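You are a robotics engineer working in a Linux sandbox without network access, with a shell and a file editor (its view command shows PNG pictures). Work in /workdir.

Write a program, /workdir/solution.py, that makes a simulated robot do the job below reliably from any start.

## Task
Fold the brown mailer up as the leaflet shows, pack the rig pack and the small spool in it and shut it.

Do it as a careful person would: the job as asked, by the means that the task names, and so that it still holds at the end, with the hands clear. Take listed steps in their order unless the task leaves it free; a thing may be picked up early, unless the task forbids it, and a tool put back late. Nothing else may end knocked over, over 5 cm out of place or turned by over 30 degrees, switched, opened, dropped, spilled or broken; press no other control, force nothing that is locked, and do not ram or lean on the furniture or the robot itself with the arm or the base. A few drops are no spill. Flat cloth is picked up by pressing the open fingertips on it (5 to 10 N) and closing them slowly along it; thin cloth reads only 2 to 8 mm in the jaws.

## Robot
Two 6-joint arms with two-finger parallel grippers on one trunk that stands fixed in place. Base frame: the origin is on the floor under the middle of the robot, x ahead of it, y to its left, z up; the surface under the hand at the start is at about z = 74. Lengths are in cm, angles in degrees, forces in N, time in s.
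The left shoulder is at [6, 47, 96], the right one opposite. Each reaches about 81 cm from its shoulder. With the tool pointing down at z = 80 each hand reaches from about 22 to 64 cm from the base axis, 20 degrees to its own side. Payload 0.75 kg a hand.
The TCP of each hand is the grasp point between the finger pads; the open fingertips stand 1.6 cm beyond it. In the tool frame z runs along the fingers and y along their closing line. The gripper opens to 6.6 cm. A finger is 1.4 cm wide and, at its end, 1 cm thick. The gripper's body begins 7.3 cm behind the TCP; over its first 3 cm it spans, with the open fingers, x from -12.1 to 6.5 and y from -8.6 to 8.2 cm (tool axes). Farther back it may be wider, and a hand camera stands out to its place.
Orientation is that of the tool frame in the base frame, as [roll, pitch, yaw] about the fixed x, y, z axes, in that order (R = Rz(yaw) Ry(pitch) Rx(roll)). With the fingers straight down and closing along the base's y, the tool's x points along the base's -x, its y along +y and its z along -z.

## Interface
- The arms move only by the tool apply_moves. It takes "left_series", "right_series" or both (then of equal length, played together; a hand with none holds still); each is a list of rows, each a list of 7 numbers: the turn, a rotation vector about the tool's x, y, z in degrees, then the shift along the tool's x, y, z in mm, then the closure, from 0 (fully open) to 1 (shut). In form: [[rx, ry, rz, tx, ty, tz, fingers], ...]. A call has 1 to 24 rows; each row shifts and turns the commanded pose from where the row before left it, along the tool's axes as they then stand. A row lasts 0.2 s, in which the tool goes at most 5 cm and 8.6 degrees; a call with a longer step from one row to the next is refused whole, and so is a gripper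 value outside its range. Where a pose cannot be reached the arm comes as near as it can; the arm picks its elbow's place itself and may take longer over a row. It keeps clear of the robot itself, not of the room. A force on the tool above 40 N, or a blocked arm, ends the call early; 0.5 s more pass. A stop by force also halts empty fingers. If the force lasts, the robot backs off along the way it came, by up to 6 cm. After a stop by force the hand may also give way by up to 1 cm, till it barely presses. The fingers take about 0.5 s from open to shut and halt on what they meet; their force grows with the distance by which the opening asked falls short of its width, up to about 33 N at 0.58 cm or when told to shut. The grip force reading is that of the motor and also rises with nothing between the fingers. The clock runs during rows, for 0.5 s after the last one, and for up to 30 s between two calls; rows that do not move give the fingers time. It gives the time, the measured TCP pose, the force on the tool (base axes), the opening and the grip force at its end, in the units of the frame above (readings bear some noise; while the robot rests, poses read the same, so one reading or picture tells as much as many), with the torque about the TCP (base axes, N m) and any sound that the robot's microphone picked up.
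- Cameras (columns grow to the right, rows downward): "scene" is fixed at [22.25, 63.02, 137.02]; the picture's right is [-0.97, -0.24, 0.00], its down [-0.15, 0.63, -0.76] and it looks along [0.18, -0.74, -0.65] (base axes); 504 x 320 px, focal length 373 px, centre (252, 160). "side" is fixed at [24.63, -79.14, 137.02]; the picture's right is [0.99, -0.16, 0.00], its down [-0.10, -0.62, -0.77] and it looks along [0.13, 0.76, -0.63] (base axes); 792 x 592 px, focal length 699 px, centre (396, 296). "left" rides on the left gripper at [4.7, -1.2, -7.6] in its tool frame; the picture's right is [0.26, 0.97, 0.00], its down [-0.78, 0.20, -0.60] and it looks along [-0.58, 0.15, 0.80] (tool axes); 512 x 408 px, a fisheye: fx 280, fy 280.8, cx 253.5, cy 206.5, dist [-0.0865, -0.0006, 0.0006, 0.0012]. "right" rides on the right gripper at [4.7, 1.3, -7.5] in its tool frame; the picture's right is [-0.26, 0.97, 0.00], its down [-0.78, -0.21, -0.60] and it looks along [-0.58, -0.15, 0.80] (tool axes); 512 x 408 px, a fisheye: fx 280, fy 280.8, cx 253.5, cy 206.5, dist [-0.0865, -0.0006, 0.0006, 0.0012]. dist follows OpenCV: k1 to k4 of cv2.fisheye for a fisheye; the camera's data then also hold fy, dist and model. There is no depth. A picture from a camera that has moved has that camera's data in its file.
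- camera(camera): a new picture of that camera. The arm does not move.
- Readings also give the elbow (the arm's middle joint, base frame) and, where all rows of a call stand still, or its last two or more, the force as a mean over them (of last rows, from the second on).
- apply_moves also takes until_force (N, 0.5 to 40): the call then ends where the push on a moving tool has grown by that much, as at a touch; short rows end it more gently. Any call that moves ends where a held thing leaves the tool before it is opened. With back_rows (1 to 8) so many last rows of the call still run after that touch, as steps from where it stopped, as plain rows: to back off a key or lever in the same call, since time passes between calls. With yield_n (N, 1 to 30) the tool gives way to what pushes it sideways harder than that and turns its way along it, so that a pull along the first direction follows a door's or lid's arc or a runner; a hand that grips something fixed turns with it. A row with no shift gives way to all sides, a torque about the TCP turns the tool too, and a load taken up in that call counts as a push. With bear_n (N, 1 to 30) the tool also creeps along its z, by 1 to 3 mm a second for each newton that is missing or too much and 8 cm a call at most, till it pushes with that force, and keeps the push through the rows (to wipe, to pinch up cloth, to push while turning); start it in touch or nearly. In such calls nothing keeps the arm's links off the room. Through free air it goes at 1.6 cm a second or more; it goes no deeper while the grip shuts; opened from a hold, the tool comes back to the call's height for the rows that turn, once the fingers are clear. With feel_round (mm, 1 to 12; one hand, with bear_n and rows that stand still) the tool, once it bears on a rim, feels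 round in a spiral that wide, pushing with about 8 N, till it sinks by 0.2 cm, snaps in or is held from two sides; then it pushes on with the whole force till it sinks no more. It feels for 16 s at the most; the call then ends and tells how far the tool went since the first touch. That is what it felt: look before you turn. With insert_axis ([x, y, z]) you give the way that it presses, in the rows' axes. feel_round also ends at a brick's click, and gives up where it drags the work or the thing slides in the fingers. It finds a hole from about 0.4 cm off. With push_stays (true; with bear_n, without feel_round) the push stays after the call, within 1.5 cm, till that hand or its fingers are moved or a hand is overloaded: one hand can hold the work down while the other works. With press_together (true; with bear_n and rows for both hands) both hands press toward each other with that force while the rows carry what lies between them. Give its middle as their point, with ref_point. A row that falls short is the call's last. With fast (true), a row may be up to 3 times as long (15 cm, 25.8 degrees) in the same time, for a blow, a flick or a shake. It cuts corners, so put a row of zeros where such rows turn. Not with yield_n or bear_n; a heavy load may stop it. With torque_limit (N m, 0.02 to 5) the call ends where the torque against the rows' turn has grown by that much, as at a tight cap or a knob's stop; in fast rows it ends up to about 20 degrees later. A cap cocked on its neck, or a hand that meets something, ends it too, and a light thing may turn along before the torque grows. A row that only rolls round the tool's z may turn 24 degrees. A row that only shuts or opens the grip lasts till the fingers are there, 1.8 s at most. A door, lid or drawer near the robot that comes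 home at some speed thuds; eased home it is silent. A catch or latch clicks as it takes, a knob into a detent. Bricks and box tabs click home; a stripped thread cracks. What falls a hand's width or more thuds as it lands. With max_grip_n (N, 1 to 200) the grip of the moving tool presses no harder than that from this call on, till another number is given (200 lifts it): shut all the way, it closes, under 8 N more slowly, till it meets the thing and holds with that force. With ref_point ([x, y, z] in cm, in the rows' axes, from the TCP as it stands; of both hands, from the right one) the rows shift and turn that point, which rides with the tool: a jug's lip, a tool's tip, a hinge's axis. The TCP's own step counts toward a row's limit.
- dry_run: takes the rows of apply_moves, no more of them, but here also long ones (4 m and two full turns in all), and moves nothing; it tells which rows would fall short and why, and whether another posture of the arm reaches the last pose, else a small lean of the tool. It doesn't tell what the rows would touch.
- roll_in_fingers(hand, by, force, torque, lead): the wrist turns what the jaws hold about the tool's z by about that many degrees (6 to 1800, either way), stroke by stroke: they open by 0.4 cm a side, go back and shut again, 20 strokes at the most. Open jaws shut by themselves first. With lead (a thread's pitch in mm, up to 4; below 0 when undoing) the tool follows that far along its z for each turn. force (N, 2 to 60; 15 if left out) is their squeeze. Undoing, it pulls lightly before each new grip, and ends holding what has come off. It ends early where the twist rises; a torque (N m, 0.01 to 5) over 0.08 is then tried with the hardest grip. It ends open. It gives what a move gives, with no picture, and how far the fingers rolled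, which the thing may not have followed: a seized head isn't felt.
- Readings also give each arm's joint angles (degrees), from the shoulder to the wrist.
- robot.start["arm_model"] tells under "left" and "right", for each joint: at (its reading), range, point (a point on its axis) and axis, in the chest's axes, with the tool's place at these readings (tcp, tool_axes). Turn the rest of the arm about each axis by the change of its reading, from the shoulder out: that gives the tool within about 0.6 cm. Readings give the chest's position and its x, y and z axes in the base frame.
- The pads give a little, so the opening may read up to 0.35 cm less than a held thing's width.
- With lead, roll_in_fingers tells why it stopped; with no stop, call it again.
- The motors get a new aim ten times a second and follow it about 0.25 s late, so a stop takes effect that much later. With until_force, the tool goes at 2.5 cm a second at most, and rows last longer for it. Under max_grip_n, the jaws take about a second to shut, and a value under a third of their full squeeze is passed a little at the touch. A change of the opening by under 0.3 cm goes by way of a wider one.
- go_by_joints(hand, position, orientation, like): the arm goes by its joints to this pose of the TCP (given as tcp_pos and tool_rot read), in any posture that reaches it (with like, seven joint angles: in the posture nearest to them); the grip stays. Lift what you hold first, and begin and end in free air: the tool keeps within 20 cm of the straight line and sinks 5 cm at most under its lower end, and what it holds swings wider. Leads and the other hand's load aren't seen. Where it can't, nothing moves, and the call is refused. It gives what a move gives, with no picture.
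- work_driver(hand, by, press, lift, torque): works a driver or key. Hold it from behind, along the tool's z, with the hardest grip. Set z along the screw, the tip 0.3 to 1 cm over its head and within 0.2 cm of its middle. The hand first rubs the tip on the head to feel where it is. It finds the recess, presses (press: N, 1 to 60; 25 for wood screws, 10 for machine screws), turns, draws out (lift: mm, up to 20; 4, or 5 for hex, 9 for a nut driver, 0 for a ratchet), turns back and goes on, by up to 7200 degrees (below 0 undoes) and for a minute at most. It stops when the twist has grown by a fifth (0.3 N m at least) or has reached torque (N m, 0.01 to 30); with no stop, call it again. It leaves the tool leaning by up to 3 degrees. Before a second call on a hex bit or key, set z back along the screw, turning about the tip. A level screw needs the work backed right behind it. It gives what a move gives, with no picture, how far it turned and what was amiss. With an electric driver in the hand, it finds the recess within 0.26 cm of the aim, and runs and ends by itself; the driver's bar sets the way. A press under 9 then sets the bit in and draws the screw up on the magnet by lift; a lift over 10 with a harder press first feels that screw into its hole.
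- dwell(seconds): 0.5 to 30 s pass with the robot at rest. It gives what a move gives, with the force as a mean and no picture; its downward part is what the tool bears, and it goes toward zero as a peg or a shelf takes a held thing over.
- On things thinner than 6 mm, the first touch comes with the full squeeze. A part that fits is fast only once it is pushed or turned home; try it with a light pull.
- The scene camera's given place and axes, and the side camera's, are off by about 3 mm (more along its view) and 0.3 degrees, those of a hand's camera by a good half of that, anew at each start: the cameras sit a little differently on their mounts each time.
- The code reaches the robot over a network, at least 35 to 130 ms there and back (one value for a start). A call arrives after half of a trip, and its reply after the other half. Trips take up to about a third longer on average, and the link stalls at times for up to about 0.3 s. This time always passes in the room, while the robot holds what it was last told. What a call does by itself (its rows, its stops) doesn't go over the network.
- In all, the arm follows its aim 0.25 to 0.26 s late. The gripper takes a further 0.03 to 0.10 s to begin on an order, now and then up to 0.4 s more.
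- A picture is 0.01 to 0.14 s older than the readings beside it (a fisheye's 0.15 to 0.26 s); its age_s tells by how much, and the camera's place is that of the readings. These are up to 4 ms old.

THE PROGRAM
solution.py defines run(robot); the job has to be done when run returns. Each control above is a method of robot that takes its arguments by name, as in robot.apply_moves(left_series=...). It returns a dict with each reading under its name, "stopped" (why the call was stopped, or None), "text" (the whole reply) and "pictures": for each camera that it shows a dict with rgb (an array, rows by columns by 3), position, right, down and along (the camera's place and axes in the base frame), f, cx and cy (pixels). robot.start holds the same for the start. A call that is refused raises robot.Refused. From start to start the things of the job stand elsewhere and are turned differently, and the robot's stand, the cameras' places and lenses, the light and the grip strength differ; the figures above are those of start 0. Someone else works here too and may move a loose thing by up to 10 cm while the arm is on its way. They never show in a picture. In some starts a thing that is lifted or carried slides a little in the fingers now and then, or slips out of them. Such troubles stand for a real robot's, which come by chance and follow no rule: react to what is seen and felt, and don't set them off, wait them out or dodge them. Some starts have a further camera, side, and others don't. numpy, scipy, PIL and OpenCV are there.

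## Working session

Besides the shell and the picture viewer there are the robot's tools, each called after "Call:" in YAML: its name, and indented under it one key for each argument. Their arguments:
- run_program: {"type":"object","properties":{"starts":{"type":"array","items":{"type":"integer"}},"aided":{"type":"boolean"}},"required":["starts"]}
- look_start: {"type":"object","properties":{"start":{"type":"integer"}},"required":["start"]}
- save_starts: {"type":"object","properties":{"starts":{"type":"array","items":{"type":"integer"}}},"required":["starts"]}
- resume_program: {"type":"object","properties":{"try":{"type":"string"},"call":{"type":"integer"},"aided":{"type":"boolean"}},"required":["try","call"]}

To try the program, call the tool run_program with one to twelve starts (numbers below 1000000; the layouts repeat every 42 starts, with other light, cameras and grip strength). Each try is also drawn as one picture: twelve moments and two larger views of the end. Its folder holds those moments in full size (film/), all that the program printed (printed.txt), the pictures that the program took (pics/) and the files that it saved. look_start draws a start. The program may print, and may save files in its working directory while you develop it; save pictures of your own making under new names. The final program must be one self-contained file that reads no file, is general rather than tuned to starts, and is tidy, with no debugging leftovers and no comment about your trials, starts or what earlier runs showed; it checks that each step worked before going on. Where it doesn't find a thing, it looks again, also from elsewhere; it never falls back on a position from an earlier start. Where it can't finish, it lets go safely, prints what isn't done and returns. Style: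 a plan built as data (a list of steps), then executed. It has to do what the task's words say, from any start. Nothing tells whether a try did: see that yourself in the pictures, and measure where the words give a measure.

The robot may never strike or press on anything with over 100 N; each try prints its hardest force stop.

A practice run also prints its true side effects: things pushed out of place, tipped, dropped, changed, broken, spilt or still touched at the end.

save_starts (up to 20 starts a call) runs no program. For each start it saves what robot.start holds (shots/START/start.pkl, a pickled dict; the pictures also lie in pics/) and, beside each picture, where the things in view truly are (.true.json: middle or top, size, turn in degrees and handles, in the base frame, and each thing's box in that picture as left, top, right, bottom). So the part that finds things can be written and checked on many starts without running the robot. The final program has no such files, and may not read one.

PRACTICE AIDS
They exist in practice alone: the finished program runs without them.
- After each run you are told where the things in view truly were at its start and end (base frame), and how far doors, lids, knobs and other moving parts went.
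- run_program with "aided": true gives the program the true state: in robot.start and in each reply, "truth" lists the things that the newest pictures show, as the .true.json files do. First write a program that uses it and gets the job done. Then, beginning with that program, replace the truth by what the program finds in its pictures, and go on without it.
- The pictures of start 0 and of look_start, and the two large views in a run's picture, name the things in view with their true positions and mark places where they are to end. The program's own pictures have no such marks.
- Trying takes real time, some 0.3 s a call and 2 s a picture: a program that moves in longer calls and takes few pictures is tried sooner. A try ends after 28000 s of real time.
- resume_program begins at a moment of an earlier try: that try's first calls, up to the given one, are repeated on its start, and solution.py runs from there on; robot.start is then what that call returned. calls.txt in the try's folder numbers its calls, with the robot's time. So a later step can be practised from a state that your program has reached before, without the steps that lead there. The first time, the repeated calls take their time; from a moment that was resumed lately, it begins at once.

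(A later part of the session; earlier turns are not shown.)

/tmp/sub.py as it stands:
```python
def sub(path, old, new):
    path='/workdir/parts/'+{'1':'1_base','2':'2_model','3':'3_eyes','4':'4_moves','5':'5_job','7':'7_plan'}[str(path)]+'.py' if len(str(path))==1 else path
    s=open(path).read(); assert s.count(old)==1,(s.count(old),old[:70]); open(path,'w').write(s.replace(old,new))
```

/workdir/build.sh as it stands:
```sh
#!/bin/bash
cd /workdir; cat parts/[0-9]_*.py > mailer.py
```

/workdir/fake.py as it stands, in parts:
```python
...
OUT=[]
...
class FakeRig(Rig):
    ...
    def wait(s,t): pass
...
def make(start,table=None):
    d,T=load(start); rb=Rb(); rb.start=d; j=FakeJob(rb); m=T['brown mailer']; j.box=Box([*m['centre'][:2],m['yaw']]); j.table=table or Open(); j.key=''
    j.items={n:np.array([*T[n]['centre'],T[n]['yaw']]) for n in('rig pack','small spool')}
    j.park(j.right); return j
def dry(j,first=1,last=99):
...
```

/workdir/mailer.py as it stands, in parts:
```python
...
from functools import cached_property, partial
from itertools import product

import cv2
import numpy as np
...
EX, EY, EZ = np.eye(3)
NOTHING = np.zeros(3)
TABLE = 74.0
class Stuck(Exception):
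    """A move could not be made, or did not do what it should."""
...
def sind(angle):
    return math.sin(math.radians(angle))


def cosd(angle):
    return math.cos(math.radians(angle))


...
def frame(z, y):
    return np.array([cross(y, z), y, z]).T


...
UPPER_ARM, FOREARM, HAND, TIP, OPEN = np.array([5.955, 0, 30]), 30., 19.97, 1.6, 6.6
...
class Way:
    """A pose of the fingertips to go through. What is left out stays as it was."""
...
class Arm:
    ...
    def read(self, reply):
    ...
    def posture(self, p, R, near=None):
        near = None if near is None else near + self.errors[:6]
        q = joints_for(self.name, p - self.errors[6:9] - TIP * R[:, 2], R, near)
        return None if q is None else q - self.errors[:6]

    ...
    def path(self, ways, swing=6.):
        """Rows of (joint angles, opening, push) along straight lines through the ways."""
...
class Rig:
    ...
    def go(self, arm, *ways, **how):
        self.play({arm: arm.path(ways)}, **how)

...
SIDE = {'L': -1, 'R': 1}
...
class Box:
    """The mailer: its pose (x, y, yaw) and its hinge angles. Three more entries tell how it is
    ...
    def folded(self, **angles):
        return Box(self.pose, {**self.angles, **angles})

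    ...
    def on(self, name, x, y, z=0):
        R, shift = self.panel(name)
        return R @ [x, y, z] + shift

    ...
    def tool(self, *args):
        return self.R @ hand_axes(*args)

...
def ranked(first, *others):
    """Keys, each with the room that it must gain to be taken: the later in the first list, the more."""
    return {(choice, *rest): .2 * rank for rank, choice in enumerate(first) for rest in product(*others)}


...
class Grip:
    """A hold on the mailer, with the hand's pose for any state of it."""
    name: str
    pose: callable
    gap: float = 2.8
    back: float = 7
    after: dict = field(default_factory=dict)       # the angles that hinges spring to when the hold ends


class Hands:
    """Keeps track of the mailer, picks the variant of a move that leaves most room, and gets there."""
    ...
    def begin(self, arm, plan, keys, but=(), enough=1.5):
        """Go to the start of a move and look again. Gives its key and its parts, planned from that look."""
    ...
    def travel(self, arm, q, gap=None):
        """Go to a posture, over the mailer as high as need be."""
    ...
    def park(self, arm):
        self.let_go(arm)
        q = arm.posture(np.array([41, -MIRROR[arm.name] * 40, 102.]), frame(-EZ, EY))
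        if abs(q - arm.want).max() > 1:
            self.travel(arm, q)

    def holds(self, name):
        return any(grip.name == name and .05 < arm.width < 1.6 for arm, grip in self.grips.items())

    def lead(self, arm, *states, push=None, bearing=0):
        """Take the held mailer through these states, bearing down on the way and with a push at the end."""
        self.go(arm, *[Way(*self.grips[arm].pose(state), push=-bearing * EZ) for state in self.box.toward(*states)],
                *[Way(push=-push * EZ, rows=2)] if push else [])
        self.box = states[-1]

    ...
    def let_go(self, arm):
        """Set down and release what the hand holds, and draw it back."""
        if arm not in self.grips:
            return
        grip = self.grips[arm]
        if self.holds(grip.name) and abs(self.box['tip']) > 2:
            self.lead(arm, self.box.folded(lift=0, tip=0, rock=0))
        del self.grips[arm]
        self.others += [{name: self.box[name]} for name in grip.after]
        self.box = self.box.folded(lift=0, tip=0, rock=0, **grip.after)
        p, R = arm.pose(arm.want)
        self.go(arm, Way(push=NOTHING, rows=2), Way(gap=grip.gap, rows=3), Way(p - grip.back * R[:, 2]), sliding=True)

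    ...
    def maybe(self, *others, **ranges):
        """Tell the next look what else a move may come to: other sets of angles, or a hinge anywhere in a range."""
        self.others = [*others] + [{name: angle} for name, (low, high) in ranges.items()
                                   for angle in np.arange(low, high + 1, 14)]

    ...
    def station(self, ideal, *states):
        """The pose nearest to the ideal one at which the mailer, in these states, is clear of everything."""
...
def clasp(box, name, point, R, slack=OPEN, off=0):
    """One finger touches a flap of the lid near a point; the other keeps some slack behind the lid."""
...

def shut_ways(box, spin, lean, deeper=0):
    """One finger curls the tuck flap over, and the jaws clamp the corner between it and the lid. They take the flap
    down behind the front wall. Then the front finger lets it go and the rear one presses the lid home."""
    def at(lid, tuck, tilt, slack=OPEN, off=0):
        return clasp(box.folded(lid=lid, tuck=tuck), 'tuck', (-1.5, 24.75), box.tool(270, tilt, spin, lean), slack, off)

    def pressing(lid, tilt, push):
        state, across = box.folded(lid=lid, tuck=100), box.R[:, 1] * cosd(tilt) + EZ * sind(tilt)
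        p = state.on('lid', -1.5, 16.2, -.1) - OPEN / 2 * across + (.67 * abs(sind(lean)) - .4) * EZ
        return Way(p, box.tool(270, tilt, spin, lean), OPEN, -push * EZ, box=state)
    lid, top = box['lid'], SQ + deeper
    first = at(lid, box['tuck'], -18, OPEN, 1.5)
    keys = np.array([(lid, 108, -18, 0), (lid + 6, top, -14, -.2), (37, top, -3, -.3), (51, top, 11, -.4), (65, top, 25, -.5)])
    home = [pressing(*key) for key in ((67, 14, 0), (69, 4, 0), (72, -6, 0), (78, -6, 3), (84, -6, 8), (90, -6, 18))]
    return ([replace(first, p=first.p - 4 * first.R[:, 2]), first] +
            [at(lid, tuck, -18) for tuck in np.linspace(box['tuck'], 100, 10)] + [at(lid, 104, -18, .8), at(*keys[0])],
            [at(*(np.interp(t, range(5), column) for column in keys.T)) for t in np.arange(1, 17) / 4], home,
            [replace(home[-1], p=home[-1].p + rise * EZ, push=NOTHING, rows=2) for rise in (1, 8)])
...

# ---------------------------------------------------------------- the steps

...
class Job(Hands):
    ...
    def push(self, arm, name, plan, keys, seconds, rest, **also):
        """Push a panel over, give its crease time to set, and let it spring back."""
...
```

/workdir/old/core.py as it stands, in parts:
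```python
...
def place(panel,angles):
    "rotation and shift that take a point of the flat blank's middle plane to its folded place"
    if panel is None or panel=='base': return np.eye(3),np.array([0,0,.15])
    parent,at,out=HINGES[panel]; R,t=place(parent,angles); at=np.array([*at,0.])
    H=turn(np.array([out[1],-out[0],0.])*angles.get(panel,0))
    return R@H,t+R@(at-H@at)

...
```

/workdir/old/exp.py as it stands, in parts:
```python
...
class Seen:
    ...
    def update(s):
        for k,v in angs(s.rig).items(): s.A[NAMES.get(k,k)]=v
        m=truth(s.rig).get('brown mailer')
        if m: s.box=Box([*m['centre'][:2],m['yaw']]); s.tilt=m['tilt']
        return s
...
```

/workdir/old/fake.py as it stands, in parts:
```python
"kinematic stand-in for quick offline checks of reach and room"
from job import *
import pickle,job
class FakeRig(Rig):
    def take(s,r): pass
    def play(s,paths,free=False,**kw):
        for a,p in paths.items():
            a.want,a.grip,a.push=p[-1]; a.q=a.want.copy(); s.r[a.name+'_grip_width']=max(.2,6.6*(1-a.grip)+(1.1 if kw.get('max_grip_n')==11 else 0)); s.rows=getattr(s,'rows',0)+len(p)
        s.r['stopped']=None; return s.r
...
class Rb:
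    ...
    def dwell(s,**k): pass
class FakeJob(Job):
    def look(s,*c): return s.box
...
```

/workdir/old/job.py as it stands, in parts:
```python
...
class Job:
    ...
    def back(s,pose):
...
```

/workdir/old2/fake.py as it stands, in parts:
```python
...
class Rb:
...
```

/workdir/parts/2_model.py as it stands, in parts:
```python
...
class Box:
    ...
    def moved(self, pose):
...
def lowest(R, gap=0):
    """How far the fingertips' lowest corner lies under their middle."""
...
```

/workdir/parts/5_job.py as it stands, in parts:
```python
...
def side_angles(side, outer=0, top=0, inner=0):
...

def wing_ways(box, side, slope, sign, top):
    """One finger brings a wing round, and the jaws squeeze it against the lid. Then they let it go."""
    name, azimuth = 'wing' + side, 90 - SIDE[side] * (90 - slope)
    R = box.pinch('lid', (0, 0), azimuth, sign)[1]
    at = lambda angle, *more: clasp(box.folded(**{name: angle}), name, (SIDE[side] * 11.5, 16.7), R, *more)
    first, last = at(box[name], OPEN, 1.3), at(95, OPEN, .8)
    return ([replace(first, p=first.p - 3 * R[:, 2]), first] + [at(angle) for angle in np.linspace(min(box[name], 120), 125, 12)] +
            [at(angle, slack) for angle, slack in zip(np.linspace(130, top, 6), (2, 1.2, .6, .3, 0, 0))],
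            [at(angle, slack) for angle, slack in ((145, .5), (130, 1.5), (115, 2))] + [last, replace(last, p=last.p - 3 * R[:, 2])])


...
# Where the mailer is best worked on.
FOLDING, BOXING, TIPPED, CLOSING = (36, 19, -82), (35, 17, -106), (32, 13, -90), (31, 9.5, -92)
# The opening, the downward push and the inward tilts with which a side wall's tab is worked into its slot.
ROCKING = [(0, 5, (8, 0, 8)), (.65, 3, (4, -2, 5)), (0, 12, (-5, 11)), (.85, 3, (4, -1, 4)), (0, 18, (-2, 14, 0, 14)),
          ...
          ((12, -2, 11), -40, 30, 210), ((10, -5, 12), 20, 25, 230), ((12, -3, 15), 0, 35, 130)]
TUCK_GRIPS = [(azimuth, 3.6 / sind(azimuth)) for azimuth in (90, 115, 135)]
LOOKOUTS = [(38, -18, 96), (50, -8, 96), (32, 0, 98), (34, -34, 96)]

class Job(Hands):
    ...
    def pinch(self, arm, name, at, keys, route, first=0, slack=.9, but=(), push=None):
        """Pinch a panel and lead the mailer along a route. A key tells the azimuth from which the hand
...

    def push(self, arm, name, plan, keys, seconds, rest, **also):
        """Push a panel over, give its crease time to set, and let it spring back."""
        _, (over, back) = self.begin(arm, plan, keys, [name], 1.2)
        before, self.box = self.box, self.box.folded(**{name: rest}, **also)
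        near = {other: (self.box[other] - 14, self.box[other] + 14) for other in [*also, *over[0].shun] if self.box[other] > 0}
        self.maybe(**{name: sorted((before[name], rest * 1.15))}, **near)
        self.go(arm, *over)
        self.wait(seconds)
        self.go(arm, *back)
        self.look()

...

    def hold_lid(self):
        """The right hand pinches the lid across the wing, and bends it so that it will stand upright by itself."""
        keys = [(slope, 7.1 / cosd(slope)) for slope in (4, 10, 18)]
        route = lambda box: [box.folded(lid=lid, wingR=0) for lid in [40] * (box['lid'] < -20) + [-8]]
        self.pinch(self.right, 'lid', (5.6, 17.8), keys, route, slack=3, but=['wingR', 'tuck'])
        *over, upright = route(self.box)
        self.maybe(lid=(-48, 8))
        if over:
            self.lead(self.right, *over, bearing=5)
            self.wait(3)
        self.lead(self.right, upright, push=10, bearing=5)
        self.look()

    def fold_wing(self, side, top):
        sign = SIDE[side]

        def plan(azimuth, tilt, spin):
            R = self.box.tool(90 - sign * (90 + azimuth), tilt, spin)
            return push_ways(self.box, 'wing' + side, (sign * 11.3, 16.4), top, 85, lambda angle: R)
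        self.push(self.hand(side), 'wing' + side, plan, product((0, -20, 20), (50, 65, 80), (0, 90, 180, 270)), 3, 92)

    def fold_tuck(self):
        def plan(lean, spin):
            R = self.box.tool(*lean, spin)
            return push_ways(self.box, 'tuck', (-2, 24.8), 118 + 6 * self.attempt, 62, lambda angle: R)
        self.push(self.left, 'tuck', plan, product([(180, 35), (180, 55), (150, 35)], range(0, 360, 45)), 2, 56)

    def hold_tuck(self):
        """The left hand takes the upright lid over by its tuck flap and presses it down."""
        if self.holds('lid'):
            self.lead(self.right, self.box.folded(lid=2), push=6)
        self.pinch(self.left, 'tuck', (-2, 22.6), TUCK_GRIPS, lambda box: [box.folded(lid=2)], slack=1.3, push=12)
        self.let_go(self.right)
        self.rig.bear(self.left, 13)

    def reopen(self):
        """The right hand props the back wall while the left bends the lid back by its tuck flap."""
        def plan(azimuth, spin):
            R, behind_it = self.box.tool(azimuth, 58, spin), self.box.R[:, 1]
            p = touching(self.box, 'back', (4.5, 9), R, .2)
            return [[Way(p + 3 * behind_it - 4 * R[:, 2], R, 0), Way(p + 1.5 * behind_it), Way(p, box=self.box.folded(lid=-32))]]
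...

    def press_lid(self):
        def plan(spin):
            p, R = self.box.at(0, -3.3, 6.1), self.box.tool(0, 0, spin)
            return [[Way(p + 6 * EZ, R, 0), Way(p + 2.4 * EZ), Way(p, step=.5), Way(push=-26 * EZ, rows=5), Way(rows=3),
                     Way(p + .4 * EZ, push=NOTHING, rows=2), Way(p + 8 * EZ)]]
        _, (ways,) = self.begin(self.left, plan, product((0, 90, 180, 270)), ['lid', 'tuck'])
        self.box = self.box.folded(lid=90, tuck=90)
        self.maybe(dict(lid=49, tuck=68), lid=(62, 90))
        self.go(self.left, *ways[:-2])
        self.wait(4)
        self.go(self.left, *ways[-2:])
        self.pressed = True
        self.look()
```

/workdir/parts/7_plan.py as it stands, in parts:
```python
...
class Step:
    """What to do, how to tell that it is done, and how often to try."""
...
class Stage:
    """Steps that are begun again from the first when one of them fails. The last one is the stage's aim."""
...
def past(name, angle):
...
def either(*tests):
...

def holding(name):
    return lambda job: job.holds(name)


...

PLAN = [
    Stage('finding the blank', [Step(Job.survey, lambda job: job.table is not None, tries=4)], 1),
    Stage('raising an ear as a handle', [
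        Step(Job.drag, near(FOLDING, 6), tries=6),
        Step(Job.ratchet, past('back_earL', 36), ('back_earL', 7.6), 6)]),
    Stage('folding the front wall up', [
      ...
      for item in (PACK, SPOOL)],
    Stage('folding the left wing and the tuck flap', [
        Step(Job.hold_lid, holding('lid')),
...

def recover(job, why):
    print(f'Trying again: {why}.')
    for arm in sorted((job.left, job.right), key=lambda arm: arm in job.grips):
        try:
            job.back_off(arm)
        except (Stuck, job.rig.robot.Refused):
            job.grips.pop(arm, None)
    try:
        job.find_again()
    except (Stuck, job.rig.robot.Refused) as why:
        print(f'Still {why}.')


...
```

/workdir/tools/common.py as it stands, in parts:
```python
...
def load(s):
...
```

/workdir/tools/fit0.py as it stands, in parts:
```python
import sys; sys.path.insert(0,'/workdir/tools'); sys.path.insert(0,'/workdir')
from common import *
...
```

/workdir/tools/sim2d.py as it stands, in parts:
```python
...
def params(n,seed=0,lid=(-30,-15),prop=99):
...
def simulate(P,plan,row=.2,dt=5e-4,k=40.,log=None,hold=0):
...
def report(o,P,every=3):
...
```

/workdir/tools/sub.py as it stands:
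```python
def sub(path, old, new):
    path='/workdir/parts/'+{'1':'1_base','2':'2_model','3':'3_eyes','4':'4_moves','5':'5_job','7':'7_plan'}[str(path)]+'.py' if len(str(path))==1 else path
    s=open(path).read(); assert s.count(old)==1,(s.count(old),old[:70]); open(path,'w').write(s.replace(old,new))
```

```bash
cd /workdir && cat > /tmp/e.py <<'E'
from sub import sub
s=open('parts/5_job.py').read()
a=s.index('def shut_ways'); b=s.index('# ---------------------------------------------------------------- the steps')
s=s[:a]+'''def shut_ways(box, spin, lean):
    """One finger curls the tuck flap over, and the jaws clamp the corner between it and the lid. They take the flap
    down behind the front wall. Then the front finger lets it go and the rear one presses the lid home."""
    def at(lid, tuck, tilt, slack=OPEN, sink=0, off=0):
        way = clasp(box.folded(lid=lid, tuck=tuck), 'tuck', (-1.5, PT), box.tool(270, tilt, spin, lean), slack, off)
        return replace(way, p=way.p - sink * EZ)

    def pressing(lid, tilt, push):
        state, across = box.folded(lid=lid, tuck=100), box.R[:, 1] * cosd(tilt) + EZ * sind(tilt)
        p = state.on('lid', -1.5, 16.2, -.1) - OPEN / 2 * across + (.67 * abs(sind(lean)) - .4) * EZ
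        return Way(p, box.tool(270, tilt, spin, lean), OPEN, -push * EZ, box=state)
    lid, top = box['lid'], SQ
    first = at(lid, box['tuck'], T0, off=1.5)
    keys = np.array([(lid, 108, T0, 0, .5), (lid + 6, top, -17+DT, -.1+SL, .8+SK), (37, top, -3+DT, -.2+SL, .65+SK), (51, top, 11+DT, -.3+SL, .5+SK),
                     (65, top, 25+DT, -.4+SL, .4+SK)])
    home = [pressing(*key) for key in ((67, 14, 0), (69, 4, 0), (72, -6, 0), (78, -6, 3), (84, -6, 8), (90, -6, 18))]
    return ([replace(first, p=first.p - 4 * first.R[:, 2]), first] +
            [at(lid, tuck, T0) for tuck in np.linspace(box['tuck'], 100, 10)] + [at(lid, 104, T0, .8, .3), at(*keys[0])],
            [at(*(np.interp(t, range(5), column) for column in keys.T)) for t in np.arange(1, 17) / 4], home,
            [replace(home[-1], p=home[-1].p + rise * EZ, push=NOTHING, rows=2) for rise in (1, 8)])
SQ,PT,T0,DT,SL,SK=122,24.75,-22,0,0,0


'''+s[b:]
open('parts/5_job.py','w').write(s)
E
PYTHONPATH=tools python /tmp/e.py && ./build.sh
cat > tools/p5.py <<'E'
import sys; sys.path[:0]=['/workdir/tools','/workdir']
import sim2d,mailer,warnings; from sim2d import params,simulate,report
warnings.simplefilter('ignore')
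from mailer import *
np.set_printoptions(precision=1,suppress=True,linewidth=200)
o=dict(lid=18,W=0,every=0,n=200,seed=5); o.update({k:eval(v) for k,v in (a.split('=') for a in sys.argv[1:])})
for k,v in o.items():
    if k.isupper() and k!='W': setattr(mailer,k,v)
def plan(a,t):
    b=Box((0,0,0),dict(back=90,front=90,lid=a,tuck=30)); A,B,C,_=shut_ways(b,90,0); ws=A[1:]+A[-1:]*4+B+C+C[-1:]*2
    return [[w.p[1],w.p[2]-TABLE+.15,np.degrees(np.arcsin(w.R[1,2])),w.gap+.3,-(w.push[2] if w.push is not None else 0)*.5] for w in ws]
P=params(o['n'],o['seed'],(o['lid']-3,o['lid']+3)); P['ea']*=.5; P['t0']=P['t0']*0+35; P['W']+=o['W']
r=simulate(P,plan,dt=5e-4,hold=14)[:,:38]; r[:,-1,1]+=16; print(sys.argv[1:],end=' '); report(r,P,o['every']); print('   tmax',np.percentile(r[:,:,2].max(1),[5,50,95]))
E
export OMP_NUM_THREADS=1; time (python tools/p5.py every=3 > /tmp/a.txt & python tools/p5.py W=12 > /tmp/b.txt; wait); cat /tmp/a.txt /tmp/b.txt
printf '%s\n' "SK=.4" "DT=10" "DT=-10" "PT=25.2" "PT=24.3" "SL=-.4" | xargs -P2 -I{} python tools/p5.py {} n=120
```

```text
['every=3'] ok 0.95 {'kl': 0.2}
1 y 0.0 0.0 0.0 | a 15 17 21 | t 35 35 38 | F 0.0 0.0 | tip 2.6 3.3 z18.6
4 y 0.0 0.0 0.0 | a 15 17 21 | t 43 51 56 | F -0.7 -1.5 | tip 2.0 2.7 z17.4
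7 y 0.0 0.0 0.0 | a 15 17 21 | t 60 69 74 | F 0.1 -3.5 | tip 1.8 2.3 z15.8
10 y 0.0 0.0 0.0 | a 15 17 21 | t 81 88 93 | F 1.9 -4.7 | tip 2.0 2.5 z14.1
13 y 0.0 0.0 0.0 | a 15 17 21 | t 96 102 107 | F 0.7 -5.4 | tip 2.5 3.0 z12.9
16 y 0.0 0.0 0.5 | a 16 19 24 | t 95 101 106 | F 1.2 -4.8 | tip 2.0 2.7 z12.7
19 y 0.0 0.0 0.6 | a 19 24 29 | t 100 108 114 | F 2.0 -9.0 | tip 1.7 2.6 z11.6
22 y 0.0 0.0 0.6 | a 27 32 37 | t 103 111 119 | F 2.0 -8.1 | tip 1.3 2.1 z10.2
25 y 0.0 0.0 0.6 | a 37 42 47 | t 102 113 121 | F 1.9 -6.6 | tip 0.6 1.6 z8.7
28 y 0.0 0.0 0.7 | a 48 52 57 | t 102 114 122 | F 1.7 -5.5 | tip 0.3 1.3 z7.0
31 y 0.0 0.0 0.7 | a 58 62 67 | t 104 114 123 | F 1.5 -4.9 | tip 0.4 1.4 z5.4
34 y -0.0 0.0 0.8 | a 63 67 71 | t 98 101 104 | F 0.2 -5.2 | tip 0.2 0.2 z4.8
37 y -0.0 0.0 0.8 | a 80 85 90 | t 86 91 96 | F 1.2 -5.9 | tip 0.2 0.3 z1.6
   tmax [104.5 115.  123.4]
['W=12'] ok 0.97 {'kl': 0.22, 'dy': 0.24, 'dz': 0.21}
   tmax [107.2 116.2 123.7]
['SK=.4', 'n=120'] ok 0.96 {'mut': 0.2}
   tmax [106.9 116.6 128.1]
['DT=10', 'n=120'] ok 1.00 {}
   tmax [116.1 124.5 129.9]
['DT=-10', 'n=120'] ok 0.97 {}
   tmax [103.5 114.8 126.9]
['PT=25.2', 'n=120'] ok 0.95 {'wall': -0.21}
   tmax [108.1 117.4 127. ]
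['PT=24.3', 'n=120'] ok 0.86 {'kl': 0.24, 'kt': -0.31, 'a0': 0.31, 'ea': 0.31, 'wall': -0.3}
   tmax [102.2 112.3 123.6]
['SL=-.4', 'n=120'] ok 0.95 {'muf': 0.28, 'kt': -0.2, 'dy': 0.2, 'wall': -0.2}
   tmax [108.5 117.9 129.2]
real	0m36.984s
user	1m10.735s
sys	0m0.229s
```

```bash
cd /workdir && export OMP_NUM_THREADS=1; printf '%s\n' "DT=10 SQ=117" "DT=6 SQ=119" "DT=15 SQ=116" "DT=10 SQ=117 SK=-.3" "DT=10 SQ=117 T0=-12" "DT=10 SQ=117 lid=12"  "DT=10 SQ=113" "DT=10 SQ=117 PT=25.1" | xargs -P2 -L1 python tools/p5.py n=200; cat fake.py | head -60; cat /tmp/f.py
```

```text
['n=200', 'DT=10', 'SQ=117'] ok 0.97 {}
   tmax [110.9 120.3 126. ]
['n=200', 'DT=6', 'SQ=119'] ok 0.98 {}
   tmax [109.7 118.2 125.9]
['n=200', 'DT=15', 'SQ=116'] ok 0.94 {}
   tmax [108. 120. 126.]
['n=200', 'DT=10', 'SQ=117', 'SK=-.3'] ok 0.97 {'kt': -0.23}
   tmax [107.6 119.  124.4]
['n=200', 'DT=10', 'SQ=117', 'T0=-12'] ok 0.78 {'kl': 0.23, 'kt': -0.41, 'ea': 0.25}
   tmax [ 98.  107.3 117.7]
['n=200', 'DT=10', 'SQ=117', 'lid=12'] ok 0.95 {'muf': 0.2}
   tmax [109.1 114.9 120.1]
['n=200', 'DT=10', 'SQ=113'] ok 0.94 {}
   tmax [105.6 116.8 123. ]
['n=200', 'DT=10', 'SQ=117', 'PT=25.1'] ok 0.95 {}
   tmax [112.3 120.4 126. ]
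"kinematic stand-in: runs the plan with ideal outcomes, to check reach and room"
import sys,pickle,time; sys.path[:0]=['/workdir','/workdir/tools']
import harness; from harness import *
from common import load
OUT=[]
class Rb:
    class Refused(Exception): pass
class FakeRig(Rig):
    rows_n=holding=0
    def play(s,paths,squeeze=200,**kw):
        for a,p in paths.items():
            a.want,a.gap,a.push=p[-1]; a.q=a.want.copy(); a.width=max(s.holding or .3,a.gap+(1.1 if squeeze<20 else 0)); s.holding=s.holding if a.gap>0 else 0; s.rows_n+=len(p)
    def jump(s,a,q): a.want=q; a.q=q.copy()
    def wait(s,t): pass
mailer.Rig=FakeRig
class FakeJob(Job):
    def observe(s,states,doubt): return states[0]
    def choose(s,arm,*a,**k):
        r=super().choose(arm,*a,**k); OUT.append((s.key,r[0],r[1][4:],r[2],s.box.pose)); return r
    def spot(s,item): s.rig.holding=item.width; return s.items[item.name]
    def fetch(s,item,place): super().fetch(item,place); s.rig.holding=0; s.items[item.name]=np.r_[s.box.at(item.slot,0,1.15),0]
    def off_middle(s,item): return NOTHING
    def latch(s,arm,side,*k): super().latch(arm,side,*k); s.latched.add(side)
    def find_item(s,item): return s.items[item.name]
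class Open:
    def room(s,p): return 9
    room_to_lie=lambda s,r:9
def make(start,table=None):
    d,T=load(start); rb=Rb(); rb.start=d; j=FakeJob(rb); m=T['brown mailer']; j.box=Box([*m['centre'][:2],m['yaw']]); j.table=table or Open(); j.key=''
    j.items={n:np.array([*T[n]['centre'],T[n]['yaw']]) for n in('rig pack','small spool')}
    j.park(j.right); return j
def dry(j,first=1,last=99):
    for stage in PLAN[first:last]:
        for step in stage.steps:
            j.key=step.act.__name__+''.join(' '+str(getattr(a,'name',a)) for a in step.args[:1])
            for j.attempt in range(step.tries):
                if step.done(j): break
                try: step.act(j,*step.args)
                except Stuck as e: return f'{j.key}: {e} at {j.box.pose}'
            if not step.done(j): return f'{j.key} not done'
if __name__=='__main__':
    j=make(int(sys.argv[1])); t=time.time(); print(dry(j),time.time()-t,j.rig.rows_n)
    for o in OUT: print(o[0],'%.1f'%o[1],o[2],str(o[3]).replace('np.float64',''),o[4])
import sys; sys.path.insert(0,'/workdir')
from fake import *
tables=pickle.load(open('/workdir/ck/tables.pkl','rb'))
if len(sys.argv)>2: mailer.CLOSING=eval(sys.argv[2])
j=make(int(sys.argv[1]),tables[int(sys.argv[1])]); print(dry(j),j.box.pose)
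j.box=j.box.folded(lid=46,tuck=64); j.key='reopen'
try: j.reopen(); j.tuck_in()
except Stuck as e: print(e)
k=[o[0] for o in OUT].index('hold_lid')
print('; '.join('%s %.1f %s %s'%(o[0],o[1],o[2][:3],','.join('%.0f'%v for v in np.hstack(o[3])) if o[3] else '') for o in OUT[k:]))
```

```bash
cd /workdir && cat > /tmp/e.py <<'E'
from sub import sub
s=open('parts/5_job.py').read()
a=s.index('def wing_ways'); b=s.index('# ---------------------------------------------------------------- the steps')
s=s[:a]+'''def on_wing(box, side, slope, sign, angle, *more):
    """The hand comes along the lid from one side and clasps that wing, folded to an angle."""
    R = box.pinch('lid', (0, 0), 90 - SIDE[side] * (90 - slope), sign)[1]
    return clasp(box.folded(**{'wing' + side: angle}), 'wing' + side, (SIDE[side] * 11.5, 16.7), R, *more)


def wing_ways(box, side, slope, sign, top):
    """One finger brings a wing round, and the jaws squeeze it toward the lid. Then they let it go."""
    at, start = partial(on_wing, box, side, slope, sign), min(box['wing' + side], 110)
    first, last = at(start, OPEN, 1.3), at(92, OPEN, .8)
    return ([replace(first, p=first.p - 3 * first.R[:, 2]), first] + [at(angle) for angle in np.linspace(start, 120, 12)] +
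            [at(angle, slack) for angle, slack in zip(np.linspace(128, top, 6), (2, 1.2, .6, .3, 0, 0))],
            [replace(at(angle, slack), rows=2) for angle, slack in ((145, .5), (125, 1), (105, 1.5))] +
            [last, replace(last, p=last.p - 3 * last.R[:, 2])])


def shut_ways(box, spin, lean):
    """One finger curls the tuck flap over, and the jaws clamp the corner between it and the lid. They take the flap
    down behind the front wall. Then the front finger lets it go and the rear one presses the lid home."""
    def at(lid, tuck, tilt=-23, slack=OPEN, sink=0, off=0):
        way = clasp(box.folded(lid=lid, tuck=tuck), 'tuck', (-1.5, 24.85), box.tool(270, tilt, spin, lean), slack, off)
        return replace(way, p=way.p - sink * EZ)

    def pressing(lid, tilt, push):
        state, across = box.folded(lid=lid, tuck=100), box.R[:, 1] * cosd(tilt) + EZ * sind(tilt)
        p = state.on('lid', -1.5, 16.2, -.1) - OPEN / 2 * across + (.67 * abs(sind(lean)) - .4) * EZ
        return Way(p, box.tool(270, tilt, spin, lean), OPEN, -push * EZ, box=state)
    lid = box['lid']
    first = at(lid, box['tuck'], off=1.5)
    keys = np.array([(lid, 108, -23, 0, .5), (lid + 6, 119, -10, -.1, .8), (37, 119, 4, -.2, .65), (51, 119, 18, -.3, .5),
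                     (65, 119, 31, -.4, .4)])
    home = [pressing(*key) for key in ((67, 16, 0), (69, 4, 0), (72, -6, 0), (78, -6, 3), (84, -6, 8), (90, -6, 18))]
    return ([replace(first, p=first.p - 4 * first.R[:, 2]), first] + [at(lid, tuck) for tuck in np.linspace(box['tuck'], 100, 10)] +
            [at(lid, 104, slack=.8, sink=.3), at(*keys[0])],
            [at(*(np.interp(t, range(5), column) for column in keys.T)) for t in np.arange(1, 17) / 4], home,
            [replace(home[-1], p=home[-1].p + rise * EZ, push=NOTHING, rows=2) for rise in (1, 8)])


'''+s[b:]
a=s.index('    def hold_lid'); b=s.index('    def press_lid')
s=s[:a]+'''    def hold_lid(self):
        """The left hand pinches the lid across the flat wing, sets it upright and slides the mailer to its last place."""
        there = self.station(SHUTTING, self.box.folded(lid=0))
        route = lambda box: [box.folded(lid=0, wingL=0), box.folded(lid=0, wingL=0).moved(there)]
        keys = [(180 - slope, 7.3 / cosd(slope)) for slope in (4, 10, 18)]
        self.pinch(self.left, 'lid', (-5.3, 17.8), keys, route, slack=3, but=['wingL', 'tuck'])
        self.maybe(dict(lid=-45))
        self.lead(self.left, *route(self.box))
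        self.look()

    def reopen(self):
        """The right hand presses the right wall down while the left takes the lid by its tuck flap and bends it back."""
        def plan(tilt, spin):
            R = self.box.tool(0, tilt, spin)
            p = self.box.at(8.2, -3.8, 6.1 + lowest(R))
            return [[Way(p + 2 * EZ + 3 * self.box.R[:, 0], R, 0), Way(p + .8 * EZ), Way(p, push=-16 * EZ, rows=3)]]
        self.park(self.left)
        _, (ways,) = self.begin(self.right, plan, ranked((22, 30, 40), (90, 270, 0, 180)), ['wingR'])
        self.go(self.right, *ways)
        self.grips[self.right] = Grip('strip', None, 0, 4)
        keys = [(170, 2.5), (155, 2.4), (140, 2.2), (125, 2.1)]
        self.pinch(self.left, 'tuck', (-4.6, 24.2), keys, lambda box: [box.folded(lid=-34)], slack=1.1)
        self.lead(self.left, self.box.folded(lid=-34))
        self.wait(2)
        self.lead(self.left, self.box.folded(lid=0))
        self.let_go(self.right)

    def clasp_lid(self):
        """The right hand folds its wing on to the lid and takes the lid over by it."""
        def plan(*key):
            leaning = [on_wing(self.box.folded(lid=lid), 'R', *key, angle) for lid, angle in ((9, 178), (LEAN, 178), (LEAN, 100))]
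            return wing_ways(self.box, 'R', *key, 178)[0], leaning
        key, (over, _) = self.begin(self.right, plan, product((10, 4, 18), (1, -1)), ['wingR', 'lid', 'tuck'])
        self.maybe(wingR=(0, 105))
        self.go(self.right, *over, Way(gap=0, rows=3), sliding=True)
        pose = lambda box: attrgetter('p', 'R')(on_wing(box, 'R', *key, 178, 0))
        self.grips[self.right] = Grip('wing', pose, after=dict(wingR=102), leave=lambda box: wing_ways(box, 'R', *key, 178)[1])
        self.box = self.box.folded(wingR=178)
        self.let_go(self.left)
        self.look()
        if self.box['wingR'] < 120:
            raise Stuck('the right wing got away')

    def fold_wing(self):
        top = 162 + 5 * self.attempt
        self.push(self.left, 'wingL', lambda *key: wing_ways(self.box, 'L', *key, top), product((10, 4, 18), (1, -1)), 3, 93,
                  but=['lid', 'tuck'])

    def tuck_in(self):
        """The left hand clamps the tuck flap, takes the lid over from the right one and shuts it."""
        self.lead(self.right, self.box.folded(lid=LEAN))
        _, (curl, down, home, leave) = self.begin(self.left, lambda *key: shut_ways(self.box, *key),
                                                  product((90, 270), (0, 12, -12)), ['tuck', 'lid', 'wingR'])
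        self.go(self.left, *curl, sliding=True)
        self.let_go(self.right)
        self.maybe(*(dict(lid=lid, tuck=64) for lid in (0, 15, 32, 49)), dict(lid=49, tuck=36), dict(lid=73, tuck=100))
        self.box = self.box.folded(lid=88, tuck=90)
        self.go(self.left, *down, sliding=True)
        self.go(self.left, *home, sliding=True)
        self.wait(4)
        self.go(self.left, *leave, sliding=True)
        self.look()

'''+s[b:]
s=s.replace("TUCK_GRIPS = [(azimuth, 3.6 / sind(azimuth)) for azimuth in (90, 115, 135)]\n","")
s=s.replace("FOLDING, BOXING, TIPPED, CLOSING = (36, 19, -82), (35, 17, -106), (32, 13, -90), (31, 9.5, -92)\n","FOLDING, BOXING, TIPPED, CLOSING, SHUTTING = (36, 19, -82), (35, 17, -106), (32, 13, -90), (31, 9.5, -92), (34, 13, -92)\nLEAN = 18       # of the lid, as it goes from the right hand to the left\n")
s=s.replace('''    def push(self, arm, name, plan, keys, seconds, rest, **also):
        """Push a panel over, give its crease time to set, and let it spring back."""
        _, (over, back) = self.begin(arm, plan, keys, [name], 1.2)''','''    def push(self, arm, name, plan, keys, seconds, rest, but=(), **also):
        """Push a panel over, give its crease time to set, and let it spring back."""
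        _, (over, back) = self.begin(arm, plan, keys, [name, *but], 1.2)''')
s=s.replace('''        self.go(arm, *over)
        self.wait(seconds)
        self.go(arm, *back)''','''        self.go(arm, *over, sliding=True)
        self.wait(seconds)
        self.go(arm, *back, sliding=True)''')
open('parts/5_job.py','w').write(s)
sub(1,"from itertools import product\n","from itertools import product\nfrom operator import attrgetter\n")
sub(4,"""hold ends

""","""hold ends
    leave: callable = None                          # the ways by which it ends, where opening the hand won't do

""")
sub(4,"""        self.go(arm, Way(push=NOTHING, rows=2), Way(gap=grip.gap, rows=3), Way(p - grip.back * R[:, 2]), sliding=True)""",
"""        ways = grip.leave(self.box) if grip.leave else [Way(gap=grip.gap, rows=3), Way(p - grip.back * R[:, 2])]
        self.go(arm, Way(push=NOTHING, rows=2), *ways, sliding=True)""")
s=open('parts/7_plan.py').read()
a=s.index("    Stage('folding the left wing and"); b=s.index(']\n\n\ndef recover')
s=s[:a]+"""    Stage('folding the wings and the tuck flap in and shutting the lid', [
        Step(Job.reopen, either(lambda job: job.box['wingL'] < 40, holding('lid', 'tuck', 'wing'), TUCKED)),
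        Step(Job.hold_lid, either(holding('lid', 'tuck', 'wing'), TUCKED)),
        Step(Job.clasp_lid, either(holding('wing'), TUCKED), tries=1),
        Step(Job.fold_wing, either(past('wingL', 84), TUCKED), tries=3),
        Step(Job.tuck_in, TUCKED, tries=1),
        Step(Job.press_lid, lambda job: job.pressed and job.box['lid'] > 85)], 5),
"""+s[b:]
s=s.replace('''def holding(name):
    return lambda job: job.holds(name)''','''def holding(*names):
    return lambda job: any(map(job.holds, names))''')
s=s.replace("PLAN = [\n","TUCKED = past('lid', 62)\nPLAN = [\n")
open('parts/7_plan.py','w').write(s)
E
PYTHONPATH=tools python /tmp/e.py && grep -n "slot\|Item(" parts/3_eyes.py && ./build.sh
cat > tools/lid.py <<'E'
import sys; sys.path.insert(0,'/workdir')
from fake import *
tables=pickle.load(open('/workdir/ck/tables.pkl','rb')); s=int(sys.argv[1])
for st in sys.argv[2:]:
    mailer.SHUTTING=eval(st); OUT.clear()
    j=make(s,tables[s]); j.box=Box((31.3,10,-92),dict(front=85,back=85,lid=-47,wingR=20,**{k:v for S in 'LR' for k,v in {**side_angles(S,90,92,87),'front_ear'+S:89,'back_ear'+S:89}.items()}))
    j.travel(j.left,j.left.posture(np.array([41,40,102.]),frame(-EZ,EY)))
    print(st,dry(j,len(PLAN)-1),j.box.pose)
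    j.box=j.box.folded(lid=46,tuck=64); j.pressed=False
    print(dry(j,len(PLAN)-1),end=' ')
    print('; '.join('%s %.1f %s %s'%(o[0],o[1],o[2][:3],','.join('%.0f'%v for v in np.hstack(o[3])) if o[3] else '') for o in OUT))
E
export OMP_NUM_THREADS=1; python tools/lid.py 21 34,13,-92 31,10,-92 36,15,-92 34,13,-80 34,13,-104
```

```text
451:    slot: float     # its place along the mailer
495:PACK, SPOOL = Item('rig pack', 5., False, .16, -3.3), Item('small spool', 5.4, True, .08, 3.9)
34,13,-92 None [ 34.  13. -92.]
None hold_lid 1.5 joi 170,7,1; clasp_lid 1.5 joi 4,1; fold_wing 1.2 joi 18,1; tuck_in 1.5 joi 90,12; press_lid 1.5 joi 90; reopen 1.5 joi 30,0; reopen 0.3 mai 170,2,1; clasp_lid 1.5 joi 18,1; tuck_in 0.8 oth 90,12; press_lid 1.5 joi 90
31,10,-92 None [ 31.  10. -92.]
None hold_lid 1.5 joi 170,7,1; clasp_lid 1.5 joi 4,1; fold_wing 1.2 joi 18,1; tuck_in 1.5 joi 90,12; press_lid 1.5 joi 90; reopen 1.5 joi 30,0; reopen 0.3 mai 170,2,1; clasp_lid 1.5 joi 18,1; tuck_in 0.8 oth 90,12; press_lid 1.5 joi 90
36,15,-92 None [ 36.  15. -92.]
None hold_lid 1.5 joi 170,7,1; clasp_lid 1.5 joi 4,1; fold_wing 1.2 joi 18,1; tuck_in 1.2 joi 90,12; press_lid 1.5 joi 90; reopen 1.5 joi 30,0; reopen 0.5 sta 155,2,1; clasp_lid 1.5 joi 18,1; tuck_in 0.8 oth 90,12; press_lid 1.5 joi 90
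34,13,-80 None [ 34.  13. -80.]
reopen: the left arm has no room for the stand at [ 34.  13. -80.] hold_lid 1.5 joi 170,7,1; clasp_lid 1.5 joi 18,1; fold_wing 1.2 joi 18,1; tuck_in 0.8 oth 90,12; press_lid 1.5 joi 90; reopen 1.5 joi 30,0; reopen -0.4 sta 170,2,1
34,13,-104 tuck_in: the left arm has no room for the joints at [  34.   13. -104.] [  34.   13. -104.]
tuck_in: the left arm has no room for the other arm at [  34.   13. -104.] hold_lid 1.5 joi 170,7,1; clasp_lid 1.5 joi 18,-1; fold_wing 1.2 joi 18,1; tuck_in -99.0 joi ; tuck_in -0.8 oth 90,0
```

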